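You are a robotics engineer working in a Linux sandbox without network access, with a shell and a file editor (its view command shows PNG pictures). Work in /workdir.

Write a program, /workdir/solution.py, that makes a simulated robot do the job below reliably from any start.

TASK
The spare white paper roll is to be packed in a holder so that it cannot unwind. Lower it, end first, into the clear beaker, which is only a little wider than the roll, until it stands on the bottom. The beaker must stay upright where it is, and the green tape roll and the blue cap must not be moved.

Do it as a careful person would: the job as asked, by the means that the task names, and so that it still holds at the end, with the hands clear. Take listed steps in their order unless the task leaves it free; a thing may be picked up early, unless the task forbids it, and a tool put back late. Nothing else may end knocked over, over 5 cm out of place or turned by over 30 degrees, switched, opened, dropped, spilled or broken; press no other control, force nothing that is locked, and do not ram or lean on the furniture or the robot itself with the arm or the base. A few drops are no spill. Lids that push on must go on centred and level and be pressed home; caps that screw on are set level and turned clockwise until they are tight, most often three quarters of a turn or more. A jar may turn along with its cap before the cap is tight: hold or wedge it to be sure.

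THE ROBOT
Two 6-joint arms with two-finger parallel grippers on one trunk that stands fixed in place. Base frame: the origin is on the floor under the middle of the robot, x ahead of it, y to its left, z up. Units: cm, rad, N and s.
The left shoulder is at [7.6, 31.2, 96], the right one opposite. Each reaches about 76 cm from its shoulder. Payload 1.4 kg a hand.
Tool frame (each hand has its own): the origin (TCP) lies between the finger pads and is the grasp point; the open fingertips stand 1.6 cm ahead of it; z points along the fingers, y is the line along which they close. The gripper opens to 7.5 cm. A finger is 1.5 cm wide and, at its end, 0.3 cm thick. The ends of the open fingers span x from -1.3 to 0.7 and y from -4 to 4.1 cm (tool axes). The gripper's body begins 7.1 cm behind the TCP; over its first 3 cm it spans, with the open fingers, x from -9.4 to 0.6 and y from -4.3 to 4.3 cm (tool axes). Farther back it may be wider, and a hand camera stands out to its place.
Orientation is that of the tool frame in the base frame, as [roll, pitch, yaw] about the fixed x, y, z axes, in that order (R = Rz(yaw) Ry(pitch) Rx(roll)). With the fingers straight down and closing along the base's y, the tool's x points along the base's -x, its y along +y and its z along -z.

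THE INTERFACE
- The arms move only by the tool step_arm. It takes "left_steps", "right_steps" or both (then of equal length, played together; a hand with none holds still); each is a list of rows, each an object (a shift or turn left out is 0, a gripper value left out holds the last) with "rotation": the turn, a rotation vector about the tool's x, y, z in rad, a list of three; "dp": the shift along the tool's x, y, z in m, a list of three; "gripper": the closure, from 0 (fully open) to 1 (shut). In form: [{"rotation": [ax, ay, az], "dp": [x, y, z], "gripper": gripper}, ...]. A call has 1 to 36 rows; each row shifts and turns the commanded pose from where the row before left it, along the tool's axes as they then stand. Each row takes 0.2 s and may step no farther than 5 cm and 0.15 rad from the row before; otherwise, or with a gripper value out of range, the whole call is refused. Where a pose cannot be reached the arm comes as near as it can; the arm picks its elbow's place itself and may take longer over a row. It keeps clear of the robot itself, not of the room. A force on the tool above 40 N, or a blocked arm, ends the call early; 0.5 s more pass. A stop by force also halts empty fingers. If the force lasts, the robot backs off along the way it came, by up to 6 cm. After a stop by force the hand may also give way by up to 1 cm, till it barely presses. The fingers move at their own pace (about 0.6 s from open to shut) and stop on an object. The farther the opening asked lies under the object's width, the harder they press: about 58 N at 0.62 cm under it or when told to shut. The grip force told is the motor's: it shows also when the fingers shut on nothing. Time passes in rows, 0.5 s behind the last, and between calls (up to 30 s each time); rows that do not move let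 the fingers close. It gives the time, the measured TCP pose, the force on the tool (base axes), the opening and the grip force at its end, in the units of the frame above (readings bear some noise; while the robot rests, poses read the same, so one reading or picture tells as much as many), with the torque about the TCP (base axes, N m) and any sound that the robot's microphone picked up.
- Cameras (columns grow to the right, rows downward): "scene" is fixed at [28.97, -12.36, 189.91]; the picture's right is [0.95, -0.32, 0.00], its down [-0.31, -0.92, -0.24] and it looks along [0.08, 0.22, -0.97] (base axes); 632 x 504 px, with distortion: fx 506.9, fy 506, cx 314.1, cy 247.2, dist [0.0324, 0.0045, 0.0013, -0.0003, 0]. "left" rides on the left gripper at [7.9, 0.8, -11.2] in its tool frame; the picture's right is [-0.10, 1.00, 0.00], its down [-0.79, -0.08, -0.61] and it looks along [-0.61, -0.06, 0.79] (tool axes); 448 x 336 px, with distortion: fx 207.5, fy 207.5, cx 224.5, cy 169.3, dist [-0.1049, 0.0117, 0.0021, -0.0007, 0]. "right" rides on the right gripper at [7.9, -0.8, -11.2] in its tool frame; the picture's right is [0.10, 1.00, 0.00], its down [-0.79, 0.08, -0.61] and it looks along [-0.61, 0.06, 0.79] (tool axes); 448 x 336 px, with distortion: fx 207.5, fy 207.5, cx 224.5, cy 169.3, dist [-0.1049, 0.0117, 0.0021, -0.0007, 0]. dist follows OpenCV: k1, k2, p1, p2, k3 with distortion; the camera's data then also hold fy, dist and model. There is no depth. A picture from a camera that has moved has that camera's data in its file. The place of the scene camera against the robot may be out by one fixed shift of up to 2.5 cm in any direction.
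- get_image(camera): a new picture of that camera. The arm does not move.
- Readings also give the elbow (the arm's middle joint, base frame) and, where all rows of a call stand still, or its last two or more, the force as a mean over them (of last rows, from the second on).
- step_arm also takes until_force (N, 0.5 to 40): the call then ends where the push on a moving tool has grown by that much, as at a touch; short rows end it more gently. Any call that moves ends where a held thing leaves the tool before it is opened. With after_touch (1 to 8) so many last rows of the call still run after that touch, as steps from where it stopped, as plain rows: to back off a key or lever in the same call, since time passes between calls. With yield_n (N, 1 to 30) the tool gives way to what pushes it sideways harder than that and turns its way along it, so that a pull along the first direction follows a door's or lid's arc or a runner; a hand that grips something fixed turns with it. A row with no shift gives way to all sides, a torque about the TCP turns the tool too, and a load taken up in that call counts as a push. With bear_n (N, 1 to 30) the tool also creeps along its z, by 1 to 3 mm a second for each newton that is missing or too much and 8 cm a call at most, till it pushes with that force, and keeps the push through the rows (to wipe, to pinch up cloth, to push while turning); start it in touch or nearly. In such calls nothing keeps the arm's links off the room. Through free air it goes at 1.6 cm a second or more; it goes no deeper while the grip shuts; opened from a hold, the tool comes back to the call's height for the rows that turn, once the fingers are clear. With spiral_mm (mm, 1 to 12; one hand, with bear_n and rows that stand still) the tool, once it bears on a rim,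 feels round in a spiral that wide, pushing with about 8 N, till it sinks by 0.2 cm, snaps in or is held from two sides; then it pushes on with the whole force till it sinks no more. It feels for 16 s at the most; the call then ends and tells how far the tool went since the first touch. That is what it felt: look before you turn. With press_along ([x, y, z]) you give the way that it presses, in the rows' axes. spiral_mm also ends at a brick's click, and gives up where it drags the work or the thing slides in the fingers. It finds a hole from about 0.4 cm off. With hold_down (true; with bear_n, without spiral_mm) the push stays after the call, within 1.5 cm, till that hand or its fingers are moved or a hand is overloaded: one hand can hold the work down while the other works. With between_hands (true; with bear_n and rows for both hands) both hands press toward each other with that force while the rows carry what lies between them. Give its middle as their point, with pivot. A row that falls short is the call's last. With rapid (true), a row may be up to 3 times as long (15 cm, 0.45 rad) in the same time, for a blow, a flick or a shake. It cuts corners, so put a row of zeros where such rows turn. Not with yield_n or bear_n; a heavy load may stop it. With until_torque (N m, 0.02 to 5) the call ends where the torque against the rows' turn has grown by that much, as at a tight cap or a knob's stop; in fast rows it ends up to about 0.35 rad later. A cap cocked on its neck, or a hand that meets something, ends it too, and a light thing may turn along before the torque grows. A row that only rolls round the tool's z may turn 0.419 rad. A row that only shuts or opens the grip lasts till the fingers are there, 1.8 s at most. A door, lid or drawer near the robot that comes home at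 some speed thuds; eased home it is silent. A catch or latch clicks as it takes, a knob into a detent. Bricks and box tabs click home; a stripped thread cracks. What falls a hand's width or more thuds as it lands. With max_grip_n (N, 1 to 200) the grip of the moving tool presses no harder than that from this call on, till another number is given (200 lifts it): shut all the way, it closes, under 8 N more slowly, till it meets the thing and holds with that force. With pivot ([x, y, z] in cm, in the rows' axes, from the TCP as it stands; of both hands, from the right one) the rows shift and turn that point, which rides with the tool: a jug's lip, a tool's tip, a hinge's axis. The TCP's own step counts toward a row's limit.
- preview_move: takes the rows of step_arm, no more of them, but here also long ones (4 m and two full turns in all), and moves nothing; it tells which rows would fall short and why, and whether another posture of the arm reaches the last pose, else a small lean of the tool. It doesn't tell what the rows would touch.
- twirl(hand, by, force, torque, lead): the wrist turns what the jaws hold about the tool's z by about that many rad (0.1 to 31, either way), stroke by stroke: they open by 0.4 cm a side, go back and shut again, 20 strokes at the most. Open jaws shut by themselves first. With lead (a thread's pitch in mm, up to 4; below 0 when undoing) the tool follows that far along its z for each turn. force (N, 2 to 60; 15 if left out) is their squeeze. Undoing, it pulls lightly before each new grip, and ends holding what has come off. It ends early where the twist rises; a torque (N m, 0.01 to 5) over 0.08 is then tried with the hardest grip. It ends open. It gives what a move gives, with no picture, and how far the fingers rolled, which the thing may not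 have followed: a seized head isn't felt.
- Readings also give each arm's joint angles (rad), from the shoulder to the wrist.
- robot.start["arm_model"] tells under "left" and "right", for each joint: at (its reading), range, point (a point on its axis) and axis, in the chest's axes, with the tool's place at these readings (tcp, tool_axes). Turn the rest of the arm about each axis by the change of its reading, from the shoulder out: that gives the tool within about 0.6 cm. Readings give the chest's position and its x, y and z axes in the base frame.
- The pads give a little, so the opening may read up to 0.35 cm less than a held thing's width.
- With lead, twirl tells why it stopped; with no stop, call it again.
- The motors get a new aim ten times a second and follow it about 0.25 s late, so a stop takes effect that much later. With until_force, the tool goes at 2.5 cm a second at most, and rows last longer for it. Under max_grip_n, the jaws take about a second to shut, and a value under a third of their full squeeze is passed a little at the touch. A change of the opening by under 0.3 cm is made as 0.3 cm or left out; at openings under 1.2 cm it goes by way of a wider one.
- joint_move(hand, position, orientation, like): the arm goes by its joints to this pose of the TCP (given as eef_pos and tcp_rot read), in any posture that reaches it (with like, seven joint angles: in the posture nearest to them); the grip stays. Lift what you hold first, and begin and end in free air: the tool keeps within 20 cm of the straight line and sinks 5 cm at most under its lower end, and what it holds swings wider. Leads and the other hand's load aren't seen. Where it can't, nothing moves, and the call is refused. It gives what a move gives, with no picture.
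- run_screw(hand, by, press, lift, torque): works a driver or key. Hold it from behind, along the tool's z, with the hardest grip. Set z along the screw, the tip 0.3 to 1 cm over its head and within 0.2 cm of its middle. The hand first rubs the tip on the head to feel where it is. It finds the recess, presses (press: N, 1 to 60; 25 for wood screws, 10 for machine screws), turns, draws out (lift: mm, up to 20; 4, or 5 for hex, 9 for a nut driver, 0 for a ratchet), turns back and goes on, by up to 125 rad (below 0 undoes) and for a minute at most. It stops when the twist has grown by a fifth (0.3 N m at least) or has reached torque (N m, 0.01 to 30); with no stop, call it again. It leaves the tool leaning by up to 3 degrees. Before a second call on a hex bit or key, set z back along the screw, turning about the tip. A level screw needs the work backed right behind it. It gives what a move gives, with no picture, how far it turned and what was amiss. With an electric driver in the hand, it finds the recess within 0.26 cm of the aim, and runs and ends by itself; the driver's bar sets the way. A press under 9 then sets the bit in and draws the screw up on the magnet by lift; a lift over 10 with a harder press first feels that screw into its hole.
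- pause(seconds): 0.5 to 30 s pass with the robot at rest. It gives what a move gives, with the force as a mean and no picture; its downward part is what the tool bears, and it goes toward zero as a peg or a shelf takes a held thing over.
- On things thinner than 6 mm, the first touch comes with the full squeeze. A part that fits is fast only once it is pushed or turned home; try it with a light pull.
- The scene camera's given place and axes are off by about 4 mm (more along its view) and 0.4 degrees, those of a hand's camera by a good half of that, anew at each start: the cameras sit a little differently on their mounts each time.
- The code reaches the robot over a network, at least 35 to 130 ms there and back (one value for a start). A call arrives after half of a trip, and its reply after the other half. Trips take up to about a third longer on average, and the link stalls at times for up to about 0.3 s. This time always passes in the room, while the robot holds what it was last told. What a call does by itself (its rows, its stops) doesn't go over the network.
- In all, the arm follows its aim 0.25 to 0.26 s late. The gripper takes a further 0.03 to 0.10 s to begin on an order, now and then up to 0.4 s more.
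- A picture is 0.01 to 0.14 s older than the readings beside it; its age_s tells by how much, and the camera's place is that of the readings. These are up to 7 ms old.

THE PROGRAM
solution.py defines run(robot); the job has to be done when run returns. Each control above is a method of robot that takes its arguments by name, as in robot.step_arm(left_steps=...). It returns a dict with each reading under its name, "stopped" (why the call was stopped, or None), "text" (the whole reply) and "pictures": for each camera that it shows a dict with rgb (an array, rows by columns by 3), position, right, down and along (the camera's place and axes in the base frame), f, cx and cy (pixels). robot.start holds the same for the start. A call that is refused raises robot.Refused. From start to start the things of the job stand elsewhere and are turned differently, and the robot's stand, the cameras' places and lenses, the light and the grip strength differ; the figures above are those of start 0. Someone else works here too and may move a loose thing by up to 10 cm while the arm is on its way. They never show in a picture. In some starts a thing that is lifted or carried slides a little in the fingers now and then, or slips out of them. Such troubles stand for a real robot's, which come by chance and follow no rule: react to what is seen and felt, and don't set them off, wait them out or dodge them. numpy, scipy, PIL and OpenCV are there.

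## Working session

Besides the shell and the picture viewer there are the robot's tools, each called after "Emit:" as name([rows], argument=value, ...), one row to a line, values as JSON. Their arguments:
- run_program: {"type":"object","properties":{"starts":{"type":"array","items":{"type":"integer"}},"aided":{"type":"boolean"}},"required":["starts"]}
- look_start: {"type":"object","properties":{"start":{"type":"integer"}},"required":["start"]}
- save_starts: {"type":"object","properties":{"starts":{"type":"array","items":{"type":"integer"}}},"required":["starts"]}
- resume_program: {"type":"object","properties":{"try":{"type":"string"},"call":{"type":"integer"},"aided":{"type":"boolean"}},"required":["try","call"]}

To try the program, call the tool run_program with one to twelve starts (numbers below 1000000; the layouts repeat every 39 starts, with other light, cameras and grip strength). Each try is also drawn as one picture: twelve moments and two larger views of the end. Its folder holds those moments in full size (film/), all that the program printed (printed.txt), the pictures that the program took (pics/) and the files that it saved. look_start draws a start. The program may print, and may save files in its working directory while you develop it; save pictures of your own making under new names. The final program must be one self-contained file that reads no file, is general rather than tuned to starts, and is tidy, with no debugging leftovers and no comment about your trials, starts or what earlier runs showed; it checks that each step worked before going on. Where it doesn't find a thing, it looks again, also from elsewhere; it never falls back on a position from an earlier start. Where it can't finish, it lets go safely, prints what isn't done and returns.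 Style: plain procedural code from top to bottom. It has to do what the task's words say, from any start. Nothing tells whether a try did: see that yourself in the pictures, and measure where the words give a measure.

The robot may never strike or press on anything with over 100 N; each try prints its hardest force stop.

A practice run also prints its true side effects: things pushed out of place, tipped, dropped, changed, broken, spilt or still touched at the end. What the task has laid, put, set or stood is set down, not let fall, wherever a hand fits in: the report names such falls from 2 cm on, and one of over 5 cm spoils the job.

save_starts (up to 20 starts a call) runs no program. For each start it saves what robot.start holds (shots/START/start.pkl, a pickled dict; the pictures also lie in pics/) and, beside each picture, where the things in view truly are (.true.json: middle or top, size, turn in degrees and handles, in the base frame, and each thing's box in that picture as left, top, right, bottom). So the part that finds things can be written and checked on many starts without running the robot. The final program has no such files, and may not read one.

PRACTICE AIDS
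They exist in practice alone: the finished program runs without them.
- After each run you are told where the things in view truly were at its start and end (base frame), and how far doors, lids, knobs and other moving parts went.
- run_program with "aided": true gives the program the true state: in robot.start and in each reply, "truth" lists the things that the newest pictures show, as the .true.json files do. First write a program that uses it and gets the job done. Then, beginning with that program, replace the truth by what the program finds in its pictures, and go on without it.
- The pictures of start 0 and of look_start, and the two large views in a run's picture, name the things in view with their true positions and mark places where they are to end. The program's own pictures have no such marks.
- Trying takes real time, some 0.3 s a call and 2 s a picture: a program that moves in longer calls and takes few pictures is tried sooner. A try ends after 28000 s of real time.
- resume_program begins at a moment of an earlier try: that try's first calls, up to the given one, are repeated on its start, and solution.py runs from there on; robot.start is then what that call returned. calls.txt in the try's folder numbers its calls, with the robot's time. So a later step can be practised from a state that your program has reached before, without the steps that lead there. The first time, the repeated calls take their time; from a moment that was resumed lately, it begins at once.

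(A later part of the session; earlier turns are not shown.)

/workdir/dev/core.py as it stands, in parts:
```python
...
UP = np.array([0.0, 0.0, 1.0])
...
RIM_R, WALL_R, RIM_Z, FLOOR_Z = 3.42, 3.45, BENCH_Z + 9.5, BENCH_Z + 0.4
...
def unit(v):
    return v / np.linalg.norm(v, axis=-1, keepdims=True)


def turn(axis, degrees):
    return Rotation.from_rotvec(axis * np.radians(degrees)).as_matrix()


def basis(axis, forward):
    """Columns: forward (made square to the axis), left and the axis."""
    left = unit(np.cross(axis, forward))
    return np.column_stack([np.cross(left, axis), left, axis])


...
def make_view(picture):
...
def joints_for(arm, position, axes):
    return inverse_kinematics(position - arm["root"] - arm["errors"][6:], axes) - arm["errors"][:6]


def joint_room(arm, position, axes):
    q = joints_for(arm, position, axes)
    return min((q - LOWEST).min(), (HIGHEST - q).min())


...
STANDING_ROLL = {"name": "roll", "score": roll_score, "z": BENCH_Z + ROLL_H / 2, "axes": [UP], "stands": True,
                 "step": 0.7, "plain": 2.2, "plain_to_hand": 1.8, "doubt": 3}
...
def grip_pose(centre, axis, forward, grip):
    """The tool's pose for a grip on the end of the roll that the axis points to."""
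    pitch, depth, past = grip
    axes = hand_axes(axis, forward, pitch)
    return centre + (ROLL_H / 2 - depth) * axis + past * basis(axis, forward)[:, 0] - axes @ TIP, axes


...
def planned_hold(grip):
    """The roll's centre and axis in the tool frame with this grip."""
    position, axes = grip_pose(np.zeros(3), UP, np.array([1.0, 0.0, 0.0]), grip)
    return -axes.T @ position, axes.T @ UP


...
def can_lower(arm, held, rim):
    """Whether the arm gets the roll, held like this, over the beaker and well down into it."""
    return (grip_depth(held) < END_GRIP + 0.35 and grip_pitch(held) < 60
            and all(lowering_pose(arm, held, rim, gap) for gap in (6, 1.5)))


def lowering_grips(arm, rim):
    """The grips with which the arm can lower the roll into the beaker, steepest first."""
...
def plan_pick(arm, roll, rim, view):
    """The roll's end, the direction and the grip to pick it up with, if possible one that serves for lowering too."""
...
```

```bash
cd /workdir; sed -n 600,840p dev/core.py; cat dev/wrap.py; cat dev/build.sh dev/rep.sh
```

```text
    grips = []
    for pitch in range(42, 2, -2):
        held = planned_hold((pitch, END_GRIP, 0.2))
        axes = basis(UP, outward(arm, rim)) @ basis(held[1], UP).T
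        spare = min(pitch / 12 - 0.6, 1.2)
        if reachable(arm, rim + spare * outward(arm, rim) + ROLL_H / 2 * UP - axes @ held[0], axes):
            grips.append((pitch, END_GRIP, 0.2))
    flat = [(2, END_GRIP - 0.15, past) for past in (0.2, 0, -0.3)]
    grips += [grip for grip in flat if lowering_pose(arm, planned_hold(grip), rim + 0.3 * outward(arm, rim), RIM_GAP)]
    return grips or [grip for grip in flat[-1:] if can_lower(arm, planned_hold(grip), rim)]


def room_from_beaker(position, axes, rim):
    points = position + HAND_BALLS[:, :3] @ axes.T - rim
    beside, above = np.hypot(points[:, 0], points[:, 1]) - RIM_R - 0.4, points[:, 2]
    return (np.hypot(np.maximum(beside, 0), np.maximum(above, 0)) - HAND_BALLS[:, 3]).min()


def plan_pick(arm, roll, rim, view):
    """The roll's end, the direction and the grip to pick it up with, if possible one that serves for lowering too."""
    if roll["stands"]:
        grips = [grip for grip in lowering_grips(arm, rim) if grip[0] > 36] + CARRYING_GRIPS
        ways = [(UP, turn(UP, heading) @ outward(arm, roll["centre"])) for heading in (0, -15, 15, -30, 30, -50, 50)]
    else:
        grips = [(pitch, 3.1, 1.2) for pitch in (-25, -35, -45)]
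        ways = [(end, turn(end, lean) @ -UP) for lean in (0, -15, 15) for end in (roll["axis"], -roll["axis"])]
    for room in (2.5, 1.0):
        for grip in grips:
            for axis, forward in ways:
                position, axes = grip_pose(roll["centre"], axis, forward, grip)
                path = [position + shift for shift in (0.8 * outward(arm, position), 2 * UP, -6 * axes[:, 2])]
                camera = position + axes @ arm["camera"][0]
                if (all(reachable(arm, point, axes) and room_from_beaker(point, axes, rim) > room for point in path)
                        and (camera[2] > BENCH_Z + 5.7 or clutter(view, [camera]) < 0.2)):
                    return axis, forward, grip
    return None


# ---------------------------------------------------------------- the steps

def close_in(arm, roll, forward, grip):
    """Bring the open fingers round the roll by sight and grip it."""
    for back in (6, 3, 0, 0, 0, 0):
        position, axes = grip_pose(roll["centre"], roll["axis"], forward, grip)
        settle(arm, position - back * axes[:, 2], axes, 0.1 + 0.07 * back)
        if not sight(arm, roll, 0.7 + 0.15 * back, 0.5 + 0.08 * back):
            raise RuntimeError("the roll isn't where it was expected")
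        off = grip_pose(roll["centre"], roll["axis"], forward, grip)[0] - tool_pose(arm)[0]
        if np.linalg.norm(off) < 0.25 and abs(off @ roll["axis"]) < 0.15:
            break
    set_opening(arm, 6)
    set_opening(arm, 0)
    arm["held"] = to_tool(arm, roll["centre"], roll["axis"] * np.sign(grip[0]))
    check_held(arm)


def pick(arm, roll, axis, forward, grip):
    roll["axis"] = axis
    position, axes = grip_pose(roll["centre"], axis, forward, grip)
    travel(arm, position + 6 * UP - 6 * axes[:, 2], axes)
    close_in(arm, roll, forward, grip)
    rise_clear(arm)
    check_held(arm)


def hand_over(giver, taker, grip):
    """Pass the roll in the air: one hand holds it level from above and the other takes its free end."""
    mirror = np.array([1, giver["side"], 1])
    axis, forward = mirror * unit(np.array([0.12, -0.97, 0.22])), mirror * [0.94, 0.19, 0.29]
    axes = basis(-axis, turn(axis, 105 * giver["side"]) @ -forward) @ basis(giver["held"][1], UP).T
    travel(giver, mirror * [52, 24, 113] - axes @ giver["held"][0], axes)
    check_held(giver)
    centre, gripped_end = from_tool(giver, *giver["held"])
    roll = {**LYING_ROLL, "centre": centre, "axis": -gripped_end}
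    position, axes = grip_pose(centre, roll["axis"], forward, grip)
    standoff = position + 5 * axis - 9 * axes[:, 2], axes
    travel(taker, *standoff)
    try:
        if not sight(taker, roll, 3.5, 0.6):
            raise RuntimeError("the roll can't be seen in the other hand")
        close_in(taker, roll, forward, grip)
    except RuntimeError:
        let_go(taker, 9)
        rest(taker)
        raise
    let_go(giver, 7)
    rest(giver)
    check_held(taker)


def let_go(arm, distance):
    """Open the fingers and draw them back."""
    set_opening(arm, 7.5)
    arm["held"] = None
    position, axes = tool_pose(arm)
    for share in (0.4, 1):
        move(arm, position - share * distance * axes[:, 2], axes)


def lower_in(arm, beaker):
    """Lower the roll into the beaker until the fingers are at the rim, and let it go."""

    def pose(gap):
        found = lowering_pose(arm, arm["held"], beaker["centre"], gap)
        if found is None:
            raise RuntimeError("the beaker is out of reach")
        return found

    position, axes = pose(6)
    travel(arm, position + 1.5 * UP - 7 * outward(arm, position), axes)
    check_held(arm)
    entry = ROLL_H - grip_depth(arm["held"])
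    settle(arm, *pose(entry + 1.4), 0.5)
    if not sight(arm, beaker, 0.9, 0.55):
        raise RuntimeError("the beaker isn't where it was expected")
    entry = ROLL_H - grip_depth(arm["held"])
    last = next((gap for gap in np.arange(RIM_GAP, 1.5, 0.2) if lowering_pose(arm, arm["held"], beaker["centre"], gap)), 1.5)
    for gap in (entry + 0.7, entry + 0.1, *np.linspace(entry - 0.6, last + 0.5, 5)):
        settle(arm, *pose(gap), [0.15, 0.15, 0.45])
    settle(arm, *pose(last), 0.15)
    set_opening(arm, 6.2)
    set_opening(arm, 4.2)
    if grips_roll(arm):
        raise RuntimeError("the roll doesn't slide down")
    arm["held"] = None
    rise_clear(arm)
    set_opening(arm, 7.5)


def check_packed(arm, beaker):
    """Make sure that the roll stands on the bottom of the upright beaker."""
    sunk = RIM_Z - FLOOR_Z - ROLL_H / 2
    for spin in (70, -70, 40):
        travel(arm, *viewing_pose(arm, beaker["centre"], spin))
        view = hand_view(arm)
        rim, axis, rim_fit = fit_pose(beaker_score, view, *to_tool(arm, beaker["centre"], UP), 1.5, 0.05)
        centre, _, roll_fit = fit_pose(roll_score, view, rim - sunk * axis, axis, 1.5, 0.1)
        if rim_fit > 0.9 and roll_fit > 1.2 and abs((rim - centre) @ axis - sunk) < 1:
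            return
    raise RuntimeError("the roll can't be seen on the bottom of the beaker")


def put_down(arm):
    """Set the roll down on the barest piece of the bench that the arm reaches."""
    view, (centre, axis), options = scene_view(arm["robot"]), arm["held"], []
    pitch = 55 if grip_pitch(arm["held"]) > 90 else max(grip_pitch(arm["held"]), 28)
    for spot in (np.array([x, y, BENCH_Z]) for x in range(52, 72, 2) for y in range(-12, 32, 2)):
        forward = outward(arm, spot)
        axes = hand_axes(UP, forward, pitch)
        upright = abs(axes[2] @ axis)
        position = spot + (ROLL_H / 2 * upright + ROLL_R * np.sqrt(1 - upright ** 2)) * UP - axes @ centre
        if reachable(arm, position + 4 * UP, axes):
            options.append((clutter(view, [spot - back * forward for back in (-3, 3, 9, 14)]), position, axes))
    _, position, axes = min(options, key=lambda option: option[0])
    travel(arm, position + 10 * UP - 4 * outward(arm, position), axes)
    for height in (4, 1, 0, 0):
        move(arm, position + height * UP, axes)
    let_go(arm, 6)


def withdraw(arms):
    """Take both hands clear of the bench; one that still has the roll keeps it."""
    for arm in arms:
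        play(arm, [{}])
        if not (arm["held"] and grips_roll(arm)):
            arm["held"] = None
            set_opening(arm, 7.5)
        rise_clear(arm)
        take_aim(arm)
        rest(arm)


def fetch_roll(arms, beaker):
    """Pick the roll up from the bench, unless it is in the beaker; return the arms, the one used first."""
    roll = locate(arms, [STANDING_ROLL, LYING_ROLL])
    arms = sorted(arms, key=lambda arm: np.linalg.norm(roll["centre"] - arm["root"]))
    if np.linalg.norm((roll["centre"] - beaker["centre"])[:2]) < 3:
        survey(arms[0], beaker)
        return arms
    view = scene_view(arms[0]["robot"])
    for arm, other in (arms, arms[::-1]):
        survey(arm, beaker)
        survey(arm, roll)
        plan = plan_pick(arm, roll, beaker["centre"], view)
        if plan is None:
            rest(arm)
            continue
        if not can_lower(arm, planned_hold(plan[2]), beaker["centre"]):
            rest(arm)
            survey(other, beaker)
            rest(other)
        pick(arm, roll, *plan)
        return arm, other
    raise RuntimeError("the roll can't be reached")


def pack_roll(arms):
    """One go at the whole job, from wherever the roll now is."""
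    for arm in arms:
        arm["errors"], arm["sightings"] = np.zeros(9), []
    beaker = locate(arms, [BEAKER])
    if any(arm["held"] for arm in arms):
        arm, other = arms if arms[0]["held"] else arms[::-1]
        survey(arm, beaker)
    else:
        arm, other = fetch_roll(arms, beaker)
    for _ in range(3):
        if not arm["held"] or can_lower(arm, arm["held"], beaker["centre"]):
            break
        if not other["sightings"]:
            rest(arm)
            survey(other, beaker)
            rest(other)
        grips = lowering_grips(other, beaker["centre"])
        if not grips and not lowering_grips(arm, beaker["centre"]):
            raise RuntimeError("the beaker is out of reach")
        hand_over(arm, other, (grips or [(40, 2.2, 0.4)])[0])
        arm, other = other, arm
    if arm["held"]:
        lower_in(arm, beaker)
    check_packed(arm, beaker)
    rest(arm)


def run(robot):
    arms = [wake(robot, "left", 1), wake(robot, "right", -1)]
    for _ in range(8):
        try:
            pack_roll(arms)
            print("Done: the roll stands on the bottom of the beaker.")
            return
        except (RuntimeError, robot.Refused) as trouble:
            print(f"Trouble: {trouble}.")
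            withdraw(arms)
    for arm in arms:
        if arm["held"]:
            put_down(arm)
    withdraw(arms)
    print("Not done: the roll doesn't stand in the beaker.")


# ================= development wrapper =================
import pickle as _pk, traceback as _tb
np.set_printoptions(precision=2, suppress=True, linewidth=200)
_LOG = []; _S = {"truth": {}, "pic": None, "arm": None}
class _Spy:
    def __init__(s, r): s._r = r; s.start = r.start; s.Refused = r.Refused
    def __getattr__(s, n):
        f = getattr(s._r, n)
        def g(**k):
            r = f(**k)
            if n == "get_image":
                _S["truth"] = {t["name"]: t for t in r.get("truth", [])}; _S["pic"] = r["pictures"][k["camera"]]; _S["cam"] = k["camera"]
                if k["camera"] == "scene": _LOG.append(dict(kind="scene", cam="scene", pic=_S["pic"], truth=_S["truth"]))
            else:
                _S["t"] = r.get("time")
                if "reach" in r["text"]: print("   !! reach", [l for l in r["text"].split("\n") if "reach" in l])
                if r.get("stopped"): print("   !! stopped", r["stopped"])
                snd = [l for l in r["text"].split("\n") if "sound" in l.lower() or "thud" in l]
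                if snd: print("   !! sound", snd)
            return r
        return g
def _true(kind):
    T = _S["truth"]
    if kind == "roll_score" and "paper roll" in T: return np.array(T["paper roll"]["centre"], float) + [0, 0, .03]
    if kind == "beaker_score" and "lab beaker" in T:
        b = T["lab beaker"]; y = np.radians(b["yaw"]); return np.array(b["centre"]) + [.2 * np.cos(y), .2 * np.sin(y), 4.8]
def _wrap(name, after=None, before=None):
    f = globals()[name]
    def g(*a, **k):
        if before: before(*a, **k)
        r = f(*a, **k)
        if after: after(r, *a, **k)
        return r
    globals()[name] = g
_wrap("hand_view", lambda r, arm, *a: _S.update(arm=arm))
def _fit(r, score, view, centre, axis, shift, lean, tries=0):
    if tries == 1000: return
    t = _true(score.__name__); arm = _S["arm"]; hand = _S["cam"] != "scene"
    w, wa = from_tool(arm, *r[:2]) if hand else r[:2]
    p, pa = from_tool(arm, centre, axis) if hand else (centre, axis)
    print(f"  fit#{len(_LOG)} {_S['cam']} {score.__name__[:4]} s={r[2]:.2f} at", w, "moved", w - p, "daxis", wa - pa, "err", None if t is None else w - t)
    _LOG.append(dict(kind=score.__name__, cam=_S["cam"], pic=_S["pic"], pos=view["position"], axes=view["axes"], clear=view["clear"] > .5, prior=(centre, axis, shift, lean), fit=r, truth=_S["truth"],
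                     q=joints(arm) if hand else None, errors=arm["errors"].copy() if hand else None, held=arm["held"] if hand else None, true=t))
_wrap("fit_pose", _fit)
def _scan(r, kind, view, *a):
    score = kind["score"]
    t = _true(score.__name__); print(f"  scan#{len(_LOG)}", score.__name__, r[0], r[1], "s=%.2f" % r[2], "err", None if t is None else r[0] - t)
    _LOG.append(dict(kind=score.__name__, cam=_S["cam"], pic=_S["pic"], pos=view["position"], axes=view["axes"], clear=view["clear"] > .5, prior=None, fit=r, truth=_S["truth"], true=t))
_wrap("scan_bench", _scan)
_wrap("calibrate_arm", lambda r, arm: print("     errors", np.degrees(arm["errors"][:6]), arm["errors"][6:], "thing", arm["sightings"][-1][0]["centre"]))
_E = []
_wrap("move", lambda r, arm, p, a: _E.append(tool_pose(arm)[0] - p))
_wrap("settle", lambda r, arm, p, a, w=0: print("  settle", p, [round(float(np.linalg.norm(e)), 2) for e in _E], "first", _E[0], "last", _E[-1], "F", reading(arm, "force"), "q3 %.2f" % joints(arm)[2], "pitch %.1f" % np.degrees(np.arcsin(-a[2, 2]))), lambda *a: _E.clear())
_settle = settle
def settle(arm, p, a, w):
    try: return _settle(arm, p, a, w)
    except RuntimeError:
        print("  FAILED settle", p, np.array(_E).round(2).tolist(), "F", reading(arm, "force"), "q", joints(arm), "goal", joints_for(arm, p, a), "aim", arm["aim"], "sag", arm["sag"] * 1000); raise
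_wrap("check_held", lambda r, arm: print("  held", arm["name"], arm["held"][0], "pitch %.1f depth %.2f w" % (grip_pitch(arm["held"]), grip_depth(arm["held"])), reading(arm, "gripper_width"), "t", _S["t"]))
_wrap("plan_pick", lambda r, *a: print("  plan", r and (r[1], r[2])))
_wrap("sight", lambda r, arm, thing, *a: r or print("  !! not seen", thing["name"], a, "#", len(_LOG) - 1))
_wrap("calibrate_camera", lambda r, arm: print("  camera", arm["camera"][0]))
def _opening(arm, w):
    if w == 6.2 and "truth" in arm["robot"].start:
        v = hand_view(arm); r, b = _true("roll_score"), _true("beaker_score")
        _LOG.append(dict(kind="none", cam=_S["cam"], pic=_S["pic"], pos=v["position"], axes=v["axes"], truth=_S["truth"], q=joints(arm), held=arm["held"], true=r))
        if r is not None and b is not None: print("  RELEASE roll-rim", r - b, "tilts", _S["truth"]["paper roll"]["tilt"], _S["truth"]["lab beaker"]["tilt"], "fall %.1f" % (r[2] - 93.25), "meant", from_tool(arm, *arm["held"])[0] - arm["sightings"][-1][0]["centre"], "depth %.2f" % grip_depth(arm["held"]))
_wrap("set_opening", lambda r, arm, w: print("  opening", w, reading(arm, "gripper_width")), _opening)
for _n in ("pick", "hand_over", "survey", "lower_in", "close_in", "check_packed", "put_down", "withdraw", "overview"):
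    _wrap(_n, None, lambda *a, _n=_n: print("==", _n, _S.get("t"), a[2] if _n == "hand_over" else ""))
_run = run
def run(robot):
    import io, contextlib, sys
    out = io.StringIO()
    with contextlib.redirect_stdout(out):
        try: _run(_Spy(robot))
        except Exception: _tb.print_exc(file=sys.stdout)
    open("out.txt", "w").write(out.getvalue())
    print("\n".join(l[:150] for l in out.getvalue().split("\n") if any(k in l for k in ("RELEASE", "TROUBLE", "!!", "Error", "plan", "hand_over", "Trouble", "Done", "Not done"))))
    _pk.dump(_LOG, open("log.pkl", "wb"))
#!/bin/sh
cd /workdir; cat dev/core.py dev/wrap.py > solution.py; python3 -c "import solution"
#!/bin/sh
# short report of runs matching a prefix
cd /workdir; for r in runs/$1*; do echo "## $r"; grep -E "RELEASE|TROUBLE|!!|== (pick|hand_over)|Error|plan|beak|held|NOTE" $r/out.txt | sed 's/lean[^t]*t /t /; s/np.float64//g; s/array//g' | cut -c1-${2:-170}; done
```

```bash
cd /workdir; grep -n "def hand_over" -A60 dev/core_v2.py; grep -n "def close_in" -A32 dev/core_v2.py
```

```text
589:def hand_over(giver, taker, rim):
590-    """Pass the roll in the air; the other hand takes its free end, as flatly as the beaker's distance demands."""
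591-    pitch = next((pitch for pitch in range(40, 2, -2) if can_lower(taker, planned_hold(pitch), rim, min(pitch / 12 - 0.6, 1.5))), 2)
592-    depth = lowering_depth(pitch)
593-    mirror = np.array([1, giver["side"], 1])
594-    centre, axis, forward = (mirror * v for v in ([53, -10, 117], unit(np.array([0.27, -0.82, -0.5])), [0.49, 0.57, -0.66]))
595-    axes = basis(-axis, -forward) @ basis(giver["held"][1], UP).T
596-    travel(giver, centre - axes @ giver["held"][0], axes)
597-    check_held(giver)
598-    centre, axis = from_tool(giver, *giver["held"])
599-    roll = {"name": "roll", "score": roll_score, "least": 0.6, "centre": centre, "axis": -axis, "stands": False}
600-    position, axes = grip_pose(centre, -axis, forward, pitch, depth)
601-    standoff = position - 6 * axis - 7 * forward, axes
602-    travel(taker, *standoff)
603-    sight(taker, roll, 3, 0.12)
604-    close_in(taker, roll, forward, pitch, depth)
605-    set_opening(giver, 7.5)
606-    giver["held"] = None
607-    position, axes = tool_pose(giver)
608-    move(giver, position + 4 * axis - 3 * axes[:, 2], axes)
609-    move(giver, position + 6 * axis - 10 * axes[:, 2], axes)
610-    rest(giver)
611-    check_held(taker)
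612-
613-
614-def lower_in(arm, beaker):
615-    """Lower the roll until the fingers are level with the rim, and let it go."""
616-    position, axes = lowering_pose(arm, arm["held"], beaker["centre"] - 1.0 * outward(arm, beaker["centre"]), 2.5)
617-    travel(arm, position + UP - 6 * outward(arm, position), axes)
618-    settle(arm, *(lowering_pose(arm, arm["held"], beaker["centre"], 1.3) or (position, axes)), 0.5)
619-    sight(arm, beaker, 0.8, 0.02)
620-    deepest = grip_depth(arm["held"]) - ROLL_H - dip(grip_pitch(arm["held"]))
621-    for height in (0.6, 0, -0.7, *np.linspace(-1.5, deepest + 0.5, 4), deepest):
622-        pose = lowering_pose(arm, arm["held"], beaker["centre"], height)
623-        if pose is None:
624-            raise RuntimeError("the beaker is out of reach")
625-        settle(arm, *pose, [0.15, 0.15, 0.15 if height == deepest else 0.45])
626-    set_opening(arm, 5.95)
627-    arm["held"] = None
628-    set_opening(arm, 4.5)
629-    rise_clear(arm)
630-    set_opening(arm, 7.5)
631-    rest(arm)
632-
633-
634-def run(robot):
635-    arms = [wake(robot, "left", 1), wake(robot, "right", -1)]
636-    for _ in range(5):
637-        try:
638-            roll, beaker = find_things(robot)
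639-            arm, other = arms
640-            survey(arm, roll)
641-            grip, direct = plan_pick(arm, roll["centre"], beaker["centre"])
642-            if not direct:
643-                rest(arm)
644-            survey(arm if direct else other, beaker)
645-            if not direct:
646-                rest(other)
647-            pick(arm, roll, *grip)
648-            if not direct:
649-                hand_over(arm, other, beaker["centre"])
567:def close_in(arm, roll, forward, pitch, depth):
568-    """Bring the open fingers round the roll's end by sight and grip it."""
569-    for back, off, shift in ((3, depth + 2.5, 2.0), (0, depth + 1, 1.0)) + ((0, 0, 0.7),) * 4:
570-        position, axes = grip_pose(roll["centre"], roll["axis"], forward, pitch, depth)
571-        settle(arm, position + off * roll["axis"] - back * forward, axes, 0.12 + 0.1 * off)
572-        sight(arm, roll, shift, 0.03 + 0.03 * shift)
573-        if np.linalg.norm(grip_pose(roll["centre"], roll["axis"], forward, pitch, depth)[0] - tool_pose(arm)[0]) < 0.22:
574-            break
575-    set_opening(arm, 6)
576-    set_opening(arm, 0)
577-    arm["held"] = to_tool(arm, roll["centre"], roll["axis"])
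578-    check_held(arm)
579-
580-
581-def pick(arm, roll, forward, pitch, depth):
582-    position, axes = grip_pose(roll["centre"], UP, forward, pitch, depth)
583-    travel(arm, position + 9 * UP - 6 * forward, axes)
584-    close_in(arm, roll, forward, pitch, depth)
585-    rise_clear(arm)
586-    check_held(arm)
587-
588-
589-def hand_over(giver, taker, rim):
590-    """Pass the roll in the air; the other hand takes its free end, as flatly as the beaker's distance demands."""
591-    pitch = next((pitch for pitch in range(40, 2, -2) if can_lower(taker, planned_hold(pitch), rim, min(pitch / 12 - 0.6, 1.5))), 2)
592-    depth = lowering_depth(pitch)
593-    mirror = np.array([1, giver["side"], 1])
594-    centre, axis, forward = (mirror * v for v in ([53, -10, 117], unit(np.array([0.27, -0.82, -0.5])), [0.49, 0.57, -0.66]))
595-    axes = basis(-axis, -forward) @ basis(giver["held"][1], UP).T
596-    travel(giver, centre - axes @ giver["held"][0], axes)
597-    check_held(giver)
598-    centre, axis = from_tool(giver, *giver["held"])
599-    roll = {"name": "roll", "score": roll_score, "least": 0.6, "centre": centre, "axis": -axis, "stands": False}
```

```bash
cd /workdir/dev; cat q8.py | head -70; cat > q10.py <<'E'
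import sys; sys.path.insert(0,'.')
from core import *
np.set_printoptions(precision=2, suppress=True, linewidth=200)
def mk(side): return {"side":side,"root":np.array([6.,30.*side,96]),"errors":np.zeros(9),"held":None}
g,t=mk(1),mk(-1)
for name,(c,axis,fw,tw) in dict(face=([53,-10,117],unit(np.array([.27,-.82,-.5])),np.array([.49,.57,-.66]),0), gen=([52,24,113],unit(np.array([.12,-.97,.22])),np.array([.94,.19,.29]),105)).items():
    print(name)
    for pitch in (2,10,20,26,32,37,41,45,50,60,70,135,145,155):
        held=planned_hold((pitch,2,0.2)) if pitch<90 else (lambda h:(h[0],-h[1]))(planned_hold((pitch-180,3.1,1.2)))
        axes=basis(-axis,turn(axis,tw)@-fw)@basis(held[1],UP).T
        p=np.array(c)-axes@held[0]
        print(" giver",pitch,[round(joint_room(g,p-d*axes[:,2],axes),2) for d in (0,3,7,10)], "v2retreat",[round(joint_room(g,p-a*axis-d*axes[:,2],axes),2) for a,d in ((4,3),(6,10))], joints_for(g,p,axes))
    for pitch in (2,10,20,30,42):
        p,axes=grip_pose(np.array(c,float),axis,fw,(pitch,1.2,.2))
        print(" taker",pitch,[round(joint_room(t,p-d*axes[:,2],axes),2) for d in (0,3,6,9)], "standoffs",round(joint_room(t,p+6*axis-7*fw,axes),2),round(joint_room(t,p+5*axis-9*axes[:,2],axes),2),round(joint_room(t,p+4*axis-7*axes[:,2],axes),2), joints_for(t,p,axes))
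E
python3 q10.py
```

```text
import sys;sys.path.insert(0,'dev')
from core import *
import core
np.set_printoptions(precision=2,suppress=True,linewidth=200)
def mk(side):return {"root":np.array([6,30*side,96.]),"errors":np.zeros(9),"held":None,"side":side}
G,T=mk(1),mk(-1)
def body(arm,q):
    p,a=pose_at(arm,q);B=np.column_stack([p+HAND_BALLS[:,:3]@a.T,HAND_BALLS[:,3]])
    o=np.array([np.cos(q[0]),np.sin(q[0]),0]);el=arm['root']+o*(2+UPPER_ARM*np.sin(q[1]))+UP*UPPER_ARM*np.cos(q[1]);f=q[1]+q[2]-ELBOW_STRAIGHT
    w=el+FOREARM*(o*np.sin(f)+UP*np.cos(f));w2=p-a@WRIST_TO_TCP
    return np.vstack([B]+[[*(el+(w-el)*t),4.5] for t in(0,.33,.66,1)]+[[*w2,4.5]])
def gap(A,B):return (np.linalg.norm(A[:,None,:3]-B[:,:3],axis=-1)-A[:,3,None]-B[:,3]).min()
def restq(arm):
    out=np.array([28,10*arm['side'],0]);return joints_for(arm,arm['root']+out+18*UP,hand_axes(UP,unit(out),55))
axis,forward=unit(np.array([.12,-.97,.22])),np.array([.94,.19,.29]);c=np.array([49,25,114.]);R=np.array([[*c,3.6]])
for gg in((50,2.5,.2),(37,1.7,.2),(10,1.2,.2),(-25,3.1,1.2),(-45,3.1,1.2)):
    h=planned_hold(gg);h=(h[0],h[1]*np.sign(gg[0]));ax=basis(-axis,turn(axis,105)@-forward)@basis(h[1],UP).T;gp=c-ax@h[0];gq=joints_for(G,gp,ax);gq2=joints_for(G,gp-9*ax[:,2],ax)
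    for tg in((2,1.05,-.3),(20,1.2,.2),(42,1.2,.2)):
        p,a=grip_pose(c,axis,forward,tg);sq=joints_for(T,p+5*axis-9*a[:,2],a);tq=joints_for(T,p,a);ts=np.linspace(0,1,30)
        go=min(gap(body(T,restq(T)+(sq-restq(T))*t),np.vstack([body(G,gq),R])) for t in ts)
        bk=min(gap(body(G,gq2+(restq(G)-gq2)*t),np.vstack([body(T,tq),R])) for t in ts)
        T['held']=planned_hold(tg);on=[]
        for rim in([58,-3,99.5],[70,-14,99.5],[62,19,99.5],[78,-4,99.5]):
            lp=lowering_pose(T,T['held'],np.array(rim),6)
            if lp:
                lq=joints_for(T,lp[0]+1.5*UP-7*outward(T,lp[0]),lp[1]);on.append(round(min(gap(body(T,tq+(lq-tq)*t),body(G,restq(G))) for t in ts),1))
        T['held']=None
        print(gg,tg,'room G %.2f back %.2f T %.2f off %.2f'%(joint_room(G,gp,ax),joint_room(G,gp-9*ax[:,2],ax),joint_room(T,p,a),joint_room(T,p+5*axis-9*a[:,2],a)),'gaps at %.1f go %.1f back %.1f'%(gap(body(G,gq),body(T,tq)),go,bk),np.array(on))
print(gq,tq,sq,restq(G))
for d in np.arange(50,81,1.):print(d,lowering_grips(T,np.array([6+d,-30,99.5]))[:1],end='; ')
print()
for c in(np.array([49,25,114.]),np.array([52,25,114.]),np.array([52,24,112.])):
  R=np.array([[*c,3.6]])
  for gg in((50,2.5,.2),(37,1.7,.2),(10,1.2,.2),(-45,3.1,1.2)):
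    h=planned_hold(gg);h=(h[0],h[1]*np.sign(gg[0]));ax=basis(-axis,turn(axis,105)@-forward)@basis(h[1],UP).T;gp=c-ax@h[0]
    p,a=grip_pose(c,axis,forward,(2,1.05,-.3));tq=joints_for(T,p,a)
    print(c,gg,'T %.2f low %.1f'%(joint_room(T,p,a),lowest_point(T,p,a)),[(d,round(float(joint_room(G,gp-d*ax[:,2],ax)),2),round(float(min(gap(body(G,joints_for(G,gp-d*ax[:,2],ax)*(1-t)+restq(G)*t),np.vstack([body(T,tq),R])) for t in ts)),1)) for d in(0,4,6,8)],joints_for(G,gp-6*ax[:,2],ax))
face
 giver 2 [np.float64(-0.48), np.float64(-0.55), np.float64(-0.64), np.float64(-0.7)] v2retreat [np.float64(-0.56), np.float64(-0.71)] [-0.43  1.48  0.24 -2.01 -0.83 -1.14]
 giver 10 [np.float64(-0.37), np.float64(-0.45), np.float64(-0.56), np.float64(-0.64)] v2retreat [np.float64(-0.48), np.float64(-0.67)] [-0.41  1.45  0.24 -1.9  -0.95 -1.08]
 giver 20 [np.float64(-0.16), np.float64(-0.28), np.float64(-0.43), np.float64(-0.54)] v2retreat [np.float64(-0.33), np.float64(-0.6)] [-0.4   1.4   0.24 -1.69 -1.1  -0.95]
 giver 26 [np.float64(-0.06), np.float64(-0.12), np.float64(-0.31), np.float64(-0.45)] v2retreat [np.float64(-0.2), np.float64(-0.56)] [-0.4   1.36  0.24 -1.5  -1.18 -0.81]
 giver 32 [np.float64(0.12), np.float64(0.01), np.float64(-0.13), np.float64(-0.32)] v2retreat [np.float64(-0.17), np.float64(-0.5)] [-0.4   1.12  0.62 -1.41 -1.25 -0.59]
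 giver 37 [np.float64(0.24), np.float64(0.12), np.float64(-0.11), np.float64(-0.14)] v2retreat [np.float64(-0.06), np.float64(-0.43)] [-0.4   0.92  0.91 -1.22 -1.29 -0.33]
 giver 41 [np.float64(0.23), np.float64(0.19), np.float64(0.06), np.float64(-0.18)] v2retreat [np.float64(0.16), np.float64(-0.35)] [-0.41  0.8   1.04 -0.96 -1.3  -0.07]
 giver 45 [np.float64(0.24), np.float64(0.19), np.float64(0.13), np.float64(0.09)] v2retreat [np.float64(0.14), np.float64(-0.39)] [-0.41  0.71  1.08 -0.64 -1.29  0.19]
 giver 50 [np.float64(0.28), np.float64(0.22), np.float64(0.14), np.float64(0.09)] v2retreat [np.float64(0.17), np.float64(0.01)] [-0.43  0.65  1.04 -0.26 -1.25  0.46]
 giver 60 [np.float64(0.42), np.float64(0.36), np.float64(0.29), np.float64(0.23)] v2retreat [np.float64(0.31), np.float64(0.14)] [-0.46  0.66  0.82  0.33 -1.11  0.81]
 giver 70 [np.float64(0.1), np.float64(0.25), np.float64(0.32), np.float64(0.31)] v2retreat [np.float64(0.26), np.float64(-0.06)] [-0.5   0.8   0.4   0.8  -0.94  0.96]
 giver 135 [np.float64(-0.89), np.float64(-0.97), np.float64(-1.03), np.float64(-0.8)] v2retreat [np.float64(-1.09), np.float64(-0.2)] [-0.43  1.05  0.77 -0.66 -1.28 -2.94]
 giver 145 [np.float64(-0.76), np.float64(-0.62), np.float64(-0.39), np.float64(-0.2)] v2retreat [np.float64(-0.46), np.float64(-0.39)] [-0.44  1.43  0.24 -1.07 -1.26  2.81]
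 giver 155 [np.float64(-0.41), np.float64(-0.3), np.float64(-0.29), np.float64(-0.41)] v2retreat [np.float64(-0.19), np.float64(-0.52)] [-0.46  1.5   0.24 -1.52 -1.16  2.46]
 taker 2 [np.float64(0.3), np.float64(0.34), np.float64(0.23), np.float64(0.08)] standoffs 0.2 0.1 0.2 [0.1  0.42 0.94 1.08 0.58 1.75]
 taker 10 [np.float64(0.32), np.float64(0.37), np.float64(0.3), np.float64(0.15)] standoffs 0.22 0.11 0.23 [0.06 0.43 1.01 0.99 0.74 1.73]
 taker 20 [np.float64(0.33), np.float64(0.41), np.float64(0.36), np.float64(0.18)] standoffs 0.2 0.04 0.22 [0.03 0.46 1.07 0.89 0.93 1.72]
 taker 30 [np.float64(0.32), np.float64(0.37), np.float64(0.34), np.float64(0.12)] standoffs 0.11 -0.3 0.1 [0.   0.51 1.12 0.77 1.12 1.73]
 taker 42 [np.float64(0.2), np.float64(0.16), np.float64(0.13), np.float64(-0.39)] standoffs -0.42 -0.74 -0.46 [-0.    0.56  1.2   0.52  1.33  1.85]
gen
 giver 2 [np.float64(0.31), np.float64(0.23), np.float64(0.06), np.float64(-0.1)] v2retreat [np.float64(0.25), np.float64(-0.07)] [ 0.07  0.25  1.12  1.19 -0.19 -1.74]
 giver 10 [np.float64(0.36), np.float64(0.3), np.float64(0.14), np.float64(-0.01)] v2retreat [np.float64(0.29), np.float64(-0.05)] [ 0.13  0.24  1.18  1.12 -0.36 -1.69]
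 giver 20 [np.float64(0.41), np.float64(0.37), np.float64(0.19), np.float64(0.04)] v2retreat [np.float64(0.31), np.float64(-0.08)] [ 0.2   0.26  1.25  1.05 -0.57 -1.64]
 giver 26 [np.float64(0.44), np.float64(0.39), np.float64(0.21), np.float64(0.05)] v2retreat [np.float64(0.32), np.float64(-0.13)] [ 0.23  0.28  1.27  1.02 -0.7  -1.61]
 giver 32 [np.float64(0.47), np.float64(0.41), np.float64(0.21), np.float64(0.03)] v2retreat [np.float64(0.3), np.float64(-0.21)] [ 0.26  0.31  1.29  0.99 -0.82 -1.58]
 giver 37 [np.float64(0.5), np.float64(0.42), np.float64(0.19), np.float64(-0.0)] v2retreat [np.float64(0.28), np.float64(-0.3)] [ 0.27  0.33  1.3   0.97 -0.91 -1.55]
 giver 41 [np.float64(0.52), np.float64(0.41), np.float64(0.16), np.float64(-0.05)] v2retreat [np.float64(0.25), np.float64(-0.42)] [ 0.29  0.36  1.31  0.95 -0.99 -1.53]
 giver 45 [np.float64(0.47), np.float64(0.4), np.float64(0.12), np.float64(-0.12)] v2retreat [np.float64(0.2), np.float64(-0.64)] [ 0.29  0.39  1.31  0.94 -1.06 -1.51]
 giver 50 [np.float64(0.38), np.float64(0.35), np.float64(0.04), np.float64(-0.25)] v2retreat [np.float64(0.11), np.float64(-0.75)] [ 0.3   0.43  1.3   0.94 -1.15 -1.48]
 giver 60 [np.float64(0.2), np.float64(0.18), np.float64(-0.35), np.float64(-0.84)] v2retreat [np.float64(-0.28), np.float64(-1.05)] [ 0.31  0.52  1.27  0.96 -1.33 -1.41]
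 giver 70 [np.float64(0.04), np.float64(-0.77), np.float64(-1.23), np.float64(-1.35)] v2retreat [np.float64(-1.19), np.float64(-1.41)] [ 0.3   0.69  1.09  1.25 -1.49 -1.14]
 giver 135 [np.float64(0.56), np.float64(0.46), np.float64(0.21), np.float64(-0.03)] v2retreat [np.float64(0.29), np.float64(-0.42)] [ 0.14  0.22  1.29  0.92 -0.97  1.39]
 giver 145 [np.float64(0.55), np.float64(0.43), np.float64(0.24), np.float64(0.07)] v2retreat [np.float64(0.34), np.float64(-0.15)] [ 0.07  0.22  1.23  0.98 -0.76  1.34]
 giver 155 [np.float64(0.48), np.float64(0.37), np.float64(0.2), np.float64(0.06)] v2retreat [np.float64(0.34), np.float64(-0.05)] [-0.02  0.24  1.14  1.05 -0.53  1.3 ]
 taker 2 [np.float64(0.64), np.float64(0.53), np.float64(0.43), np.float64(0.33)] standoffs 0.37 0.31 0.37 [ 0.97  0.85  1.22 -0.89 -0.7   1.08]
 taker 10 [np.float64(0.73), np.float64(0.63), np.float64(0.53), np.float64(0.45)] standoffs 0.48 0.44 0.49 [ 0.93  0.78  1.3  -0.8  -0.54  1.14]
 taker 20 [np.float64(0.84), np.float64(0.74), np.float64(0.66), np.float64(0.59)] standoffs 0.62 0.58 0.63 [ 0.87  0.73  1.32 -0.69 -0.32  1.19]
 taker 30 [np.float64(0.84), np.float64(0.84), np.float64(0.79), np.float64(0.73)] standoffs 0.74 0.73 0.76 [ 0.81  0.71  1.29 -0.57 -0.1   1.21]
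 taker 42 [np.float64(0.83), np.float64(0.83), np.float64(0.83), np.float64(0.83)] standoffs 0.83 0.82 0.83 [ 0.74  0.74  1.16 -0.39  0.16  1.22]
```

```bash
cd /workdir; ls runs | tail -30; ls shots/0 shots/0/pics; cat shots/0/pics/000_scene.true.json | head -60; ls runs/015_start1/pics | head -30
```

```text
011_start12
011_start2
011_start3
011_start4
011_start5
012_start2
012_start27
012_start5
013_start1
013_start12
013_start4
013_start5
014_start0
014_start1
014_start10
014_start14
014_start20
014_start27
014_start28
014_start3
014_start6
014_start7
014_start8
014_start9
015_start1
015_start10
015_start20
015_start25
015_start3
015_start35
shots/0:
pics
start.pkl

shots/0/pics:
000_left.json
000_left.png
000_left.true.json
000_right.json
000_right.png
000_right.true.json
000_scene.json
000_scene.png
000_scene.true.json
{"time_s": 0.0, "things": [{"name": "paper roll", "centre": [59.7, 26.0, 92.8], "size": [5.5, 5.5, 5.7], "yaw": -17.0, "tilt": 0, "foot_top_z": [90.0, 95.7], "box": [379, 125, 408, 161]}, {"name": "lab beaker", "centre": [51.4, 14.1, 94.7], "size": [7.5, 7.1, 9.5], "yaw": -42.0, "tilt": 0, "foot_top_z": [90.0, 99.5], "box": [358, 179, 399, 226]}, {"name": "insulating tape", "centre": [65.8, 38.9, 90.9], "size": [6.2, 6.2, 1.9], "yaw": 159.0, "tilt": 0, "foot_top_z": [90.0, 91.9], "box": [382, 73, 412, 103]}, {"name": "cap", "centre": [58.0, 40.0, 91.3], "size": [4.7, 4.7, 2.6], "yaw": -90.0, "tilt": 0, "foot_top_z": [90.0, 92.6], "box": [351, 81, 374, 106]}, {"name": "blue crate", "centre": [55.5, -53.5, 95.2], "size": [30.0, 40.0, 14.8], "yaw": -90.0, "tilt": 0, "foot_top_z": [87.8, 102.6], "box": [407, 422, 641, 508]}]}000_left.json
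000_left.png
000_right.json
000_right.png
000_scene.json
000_scene.png
007_left.json
007_left.png
015_right.json
015_right.png
016_scene.json
016_scene.png
017_scene.json
017_scene.png
018_scene.json
018_scene.png
025_left.json
025_left.png
030_left.json
030_left.png
034_left.json
034_left.png
038_left.json
038_left.png
048_right.json
048_right.png
052_right.json
052_right.png
061_left.json
061_left.png
```

```bash
cd /workdir/dev; cat > q11.py <<'E'
import sys,json,pickle; sys.path.insert(0,'.')
from core import *
np.set_printoptions(precision=1, suppress=True, linewidth=200)
def mk(side): return {"name":"LR"[side<0],"side":side,"root":np.array([6.,30.*side,96]),"errors":np.zeros(9),"held":None,"camera":(np.array([7.9,0,-11.2]),None)}
for s in range(39):
    T={t["name"]:t for t in json.load(open(f"../shots/{s}/pics/000_scene.true.json"))["things"]}
    st=pickle.load(open(f"../shots/{s}/start.pkl","rb")); view=make_view(st["pictures"]["scene"])
    if "paper roll" not in T or "lab beaker" not in T: print(s,"hidden"); continue
    roll={**STANDING_ROLL,"centre":np.array(T["paper roll"]["centre"])}; rim=np.array(T["lab beaker"]["centre"])*[1,1,0]+RIM_Z*UP
    arms=sorted([mk(1),mk(-1)],key=lambda a:np.linalg.norm(roll["centre"]-a["root"]))
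    for a,o in (arms,arms[::-1]):
        p=plan_pick(a,roll,rim,view)
        if p: break
    d=can_lower(a,planned_hold(p[2]),rim)
    print(s,roll["centre"][:2],rim[:2],a["name"],p[2],"direct" if d else ("-> ",lowering_grips(o,rim)[:1], "self", lowering_grips(a,rim)[:1]), "dist", np.array([np.hypot(*(rim-x["root"])[:2]) for x in (a,o)]))
E
python3 q11.py; cat q9.py
```

```text
0 [59.7 26. ] [51.4 14.1] L (42, 1.2, 0.2) direct dist [48.1 63.3]
1 [68.6 13.3] [69.1 -7.9] L (41, 2.2, 0.2) ('-> ', [(26, 1.2, 0.2)], 'self', [(12, 1.2, 0.2)]) dist [73.6 66.9]
2 [55.2 20.2] [64.2  1.2] L (50, 2.5, 0.2) ('-> ', [(28, 1.2, 0.2)], 'self', [(30, 1.2, 0.2)]) dist [64.9 66. ]
3 [50.7 15.8] [69.4  3.3] L (50, 2.5, 0.2) ('-> ', [(16, 1.2, 0.2)], 'self', [(22, 1.2, 0.2)]) dist [68.8 71.6]
4 [57.1 34. ] [54.9 16.1] L (42, 1.2, 0.2) direct dist [50.8 67.2]
5 [56.8 10. ] [63.  -2.4] L (50, 2.5, 0.2) ('-> ', [(32, 1.2, 0.2)], 'self', [(28, 1.2, 0.2)]) dist [65.6 63.3]
6 [57.4 24.4] [66.2 -2.9] L (50, 2.5, 0.2) ('-> ', [(28, 1.2, 0.2)], 'self', [(22, 1.2, 0.2)]) dist [68.6 66. ]
7 [69.5 15.9] [58.2 -3. ] L (41, 2.2, 0.2) ('-> ', [(42, 1.2, 0.2)], 'self', [(36, 1.2, 0.2)]) dist [61.8 58.8]
8 [51.6 33.7] [49.3  2.9] L (42, 1.2, 0.2) direct dist [51.1 54.4]
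9 [60.8 15.7] [64.7  1.8] L (50, 2.5, 0.2) ('-> ', [(26, 1.2, 0.2)], 'self', [(30, 1.2, 0.2)]) dist [65.1 66.8]
10 [52.8 24.9] [49.4 -4.3] L (42, 1.2, 0.2) direct dist [55.3 50.4]
11 [65.1 12.1] [ 71.3 -11.2] L (45, 2.5, 0.2) ('-> ', [(24, 1.2, 0.2)], 'self', [(2, 1.05, 0.2)]) dist [77.2 68. ]
12 [61.  14.4] [78.  -4.1] L (50, 2.5, 0.2) ('-> ', [(4, 1.2, 0.2)], 'self', [(2, 1.05, -0.3)]) dist [79.7 76.5]
13 [66.3 14.5] [ 68.  -16.9] L (45, 2.5, 0.2) ('-> ', [(32, 1.2, 0.2)], 'self', [(2, 1.05, 0.2)]) dist [77.7 63.4]
14 [59.8 20.6] [80.3 -8.6] L (50, 2.5, 0.2) ('-> ', [(2, 1.05, 0.2)], 'self', []) dist [83.7 77.3]
15 [55.4  9.9] [66.6  3.6] L (50, 2.5, 0.2) ('-> ', [(20, 1.2, 0.2)], 'self', [(28, 1.2, 0.2)]) dist [66.1 69.3]
16 [60.8 28.9] [67.  -5.9] L (50, 2.5, 0.2) ('-> ', [(28, 1.2, 0.2)], 'self', [(18, 1.2, 0.2)]) dist [70.8 65.6]
17 [58.2 21.4] [57.8  9.8] L (42, 1.2, 0.2) direct dist [55.6 65.3]
18 [53.9 12.9] [71.4  1.2] L (50, 2.5, 0.2) ('-> ', [(14, 1.2, 0.2)], 'self', [(16, 1.2, 0.2)]) dist [71.5 72.5]
19 [65.9 24.8] [67.5  5.6] L (50, 2.5, 0.2) ('-> ', [(16, 1.2, 0.2)], 'self', [(28, 1.2, 0.2)]) dist [66.2 71.1]
20 [61.8  8.4] [79.8 -7.6] L (50, 2.5, 0.2) ('-> ', [(2, 1.05, 0.2)], 'self', []) dist [82.8 77.1]
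21 [62.4 21.1] [ 69.4 -14.1] L (50, 2.5, 0.2) ('-> ', [(28, 1.2, 0.2)], 'self', [(2, 1.05, 0.2)]) dist [77.2 65.4]
22 [65.4 19.4] [76.2 -3.2] L (50, 2.5, 0.2) ('-> ', [(8, 1.2, 0.2)], 'self', [(2, 1.05, 0.2)]) dist [77.7 75.1]
23 [56.3 21.9] [54.1 -2.2] L (42, 1.2, 0.2) direct dist [57.9 55.6]
24 [59.2 35.7] [51.4 16.2] L (42, 1.2, 0.2) direct dist [47.5 64.8]
25 [71.4 19.6] [54.6 -3.4] L (38, 1.2, 0.2) direct dist [59.  55.4]
26 [63.4 30.4] [59.6  8.6] L (42, 1.2, 0.2) direct dist [57.7 66.1]
27 [55.1 11.8] [61.5  1.7] L (50, 2.5, 0.2) ('-> ', [(32, 1.2, 0.2)], 'self', [(34, 1.2, 0.2)]) dist [62.3 63.9]
28 [59.3 30.2] [77.3 -0.2] L (50, 2.5, 0.2) ('-> ', [(2, 1.05, 0.2)], 'self', [(2, 1.05, 0.2)]) dist [77.4 77.3]
29 [58.6 15.3] [59.2 -6.4] L (50, 2.5, 0.2) ('-> ', [(42, 1.2, 0.2)], 'self', [(30, 1.2, 0.2)]) dist [64.5 58.2]
30 [65.8 23.6] [73.3 -3.1] L (50, 2.5, 0.2) ('-> ', [(14, 1.2, 0.2)], 'self', [(8, 1.2, 0.2)]) dist [75.  72.5]
31 [59.7  6.1] [49.7 -3.3] L (42, 1.2, 0.2) direct dist [54.9 51.2]
32 [49.5  5.7] [58.4 -9.9] L (50, 2.5, 0.2) ('-> ', [(42, 1.2, 0.2)], 'self', [(28, 1.2, 0.2)]) dist [65.9 56.1]
33 [63.3 21.3] [61.3  3.7] L (50, 2.5, 0.2) ('-> ', [(30, 1.2, 0.2)], 'self', [(36, 1.2, 0.2)]) dist [61.2 64.8]
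34 [58.1 14.3] [62.3 -7.1] L (50, 2.5, 0.2) ('-> ', [(38, 1.2, 0.2)], 'self', [(24, 1.2, 0.2)]) dist [67.4 60.8]
35 [51.2 23.6] [60.1 19. ] L (42, 1.2, 0.2) direct dist [55.2 73. ]
36 [64.  24.5] [53.6 15.6] L (42, 1.2, 0.2) direct dist [49.7 65.9]
37 [53.8 28.9] [ 68.5 -15.3] L (50, 2.5, 0.2) ('-> ', [(32, 1.2, 0.2)], 'self', [(2, 1.05, 0.2)]) dist [77.2 64.2]
38 [55.4 15.9] [62.3  1.7] L (50, 2.5, 0.2) ('-> ', [(30, 1.2, 0.2)], 'self', [(34, 1.2, 0.2)]) dist [63.  64.6]
import sys;sys.path.insert(0,'dev')
from core import *
from scipy.optimize import differential_evolution
np.set_printoptions(precision=2,suppress=True,linewidth=200)
RG,RT=np.array([6,30,96.]),np.array([6,-30,96.])
def room(root,P,A):
    w=P-root-A@WRIST_TO_TCP;sw=np.arctan2(w[:,1],w[:,0]);c,s=np.cos(sw),np.sin(sw)
    L=A.copy();L[:,0]=c[:,None]*A[:,0]+s[:,None]*A[:,1];L[:,1]=-s[:,None]*A[:,0]+c[:,None]*A[:,1]
    h=np.pi/2+np.arctan2(-L[:,2,2],L[:,0,2]);U=np.stack([np.cos(h),0*h,-np.sin(h)],1)
    out,up=np.hypot(w[:,0],w[:,1])-2-WRIST*np.sin(h),w[:,2]-WRIST*np.cos(h)
    b=np.arccos(np.clip((out**2+up**2-UPPER_ARM**2-FOREARM**2)/(2*UPPER_ARM*FOREARM),-1,1))
    sh=np.arctan2(out,up)-np.arctan2(FOREARM*np.sin(b),UPPER_ARM+FOREARM*np.cos(b));el=b+ELBOW_STRAIGHT
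    q=np.stack([sw,sh,el,h-sh-el,np.arcsin(np.clip(L[:,1,2],-1,1)),np.arctan2(-(U*L[:,:,1]).sum(1),(U*L[:,:,0]).sum(1))],1)
    return np.minimum(q-LOWEST-[0,0,.35,0,0,0],HIGHEST-q).min(1)
def balls(P,A):return P[:,None]+np.einsum('nij,kj->nki',A,HAND_BALLS[:,:3])
X=np.array([1.,0,0]);AZ=np.array([0])
# in the roll's frame: free end +z, taker's forward +x
TK=[grip_pose(np.zeros(3),UP,X,(tp,d,.2)) for tp,d in((2,1),(20,1.2),(40,1.2),(40,2.2))]
TP=np.array([p-s*a[:,2]+o*UP for p,a in TK for s,o in((0,0),(6,0),(8,2))]);TA=np.array([a for p,a in TK for _ in range(3)])
def giver(al):
    p,a=grip_pose(np.zeros(3),UP,X,(al,(1.2 if al<30 else 2.5) if al>0 else 3.1,.2 if al>0 else 1.2));held=(-a.T@p,a.T@UP*np.sign(al))
    A=np.array([basis(-UP,turn(UP,az)@-X)@basis(held[1],UP).T for az in AZ]);P=-A@held[0]
    g=(np.linalg.norm(balls(P,A)[:,None,:,None]-balls(TP,TA)[None,:,None],axis=-1)-HAND_BALLS[:,3]-HAND_BALLS[:,3,None]).min((1,2,3))
    return P,A,g
def run(als,show=None):
    GV=[giver(a) for a in als]
    def f(x,pr=False):
        R=Rotation.from_euler('ZYZ',x[3:]).as_matrix();c=x[:3]
        t=room(RT,c+TP@R.T,R@TA);low=(balls(c+TP@R.T,R@TA)[...,2]-HAND_BALLS[:,3]).min()
        best=[]
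        for al,(P,A,g) in zip(als,GV):
            lo=(balls(c+P@R.T,R@A)[...,2]-HAND_BALLS[:,3]).min(1)
            r=np.minimum(np.minimum(room(RG,c+P@R.T,R@A),room(RG,c+(P-6*A[:,:,2])@R.T,R@A)+.1),(lo-101)*.15);best.append(r.max())
            if pr:print('  ',al,' '.join('%d:%.2f/%.1f'%(a,v,k) for a,v,k in zip(AZ,r,g) if v>-2))
        if pr:print('centre',c,'axis',R[:,2],'forward',R[:,0],'taker',t,'low',low)
        return -min(t.min(),min(best),(low-101)*.15)+.002*(c[2]-110)
    for seed in range(2):
        r=differential_evolution(f,[(38,62),(-25,25),(106,130),(-np.pi,np.pi),(0,np.pi),(-np.pi,np.pi)],seed=seed,maxiter=150,popsize=20,tol=1e-3,polish=False);print(als,-r.fun);f(r.x,True)

if sys.argv[1]=='a':run([2,25,40,50]);run([32,40,50])
else:run([-25,-35,-45]);run([2,15,30])
```

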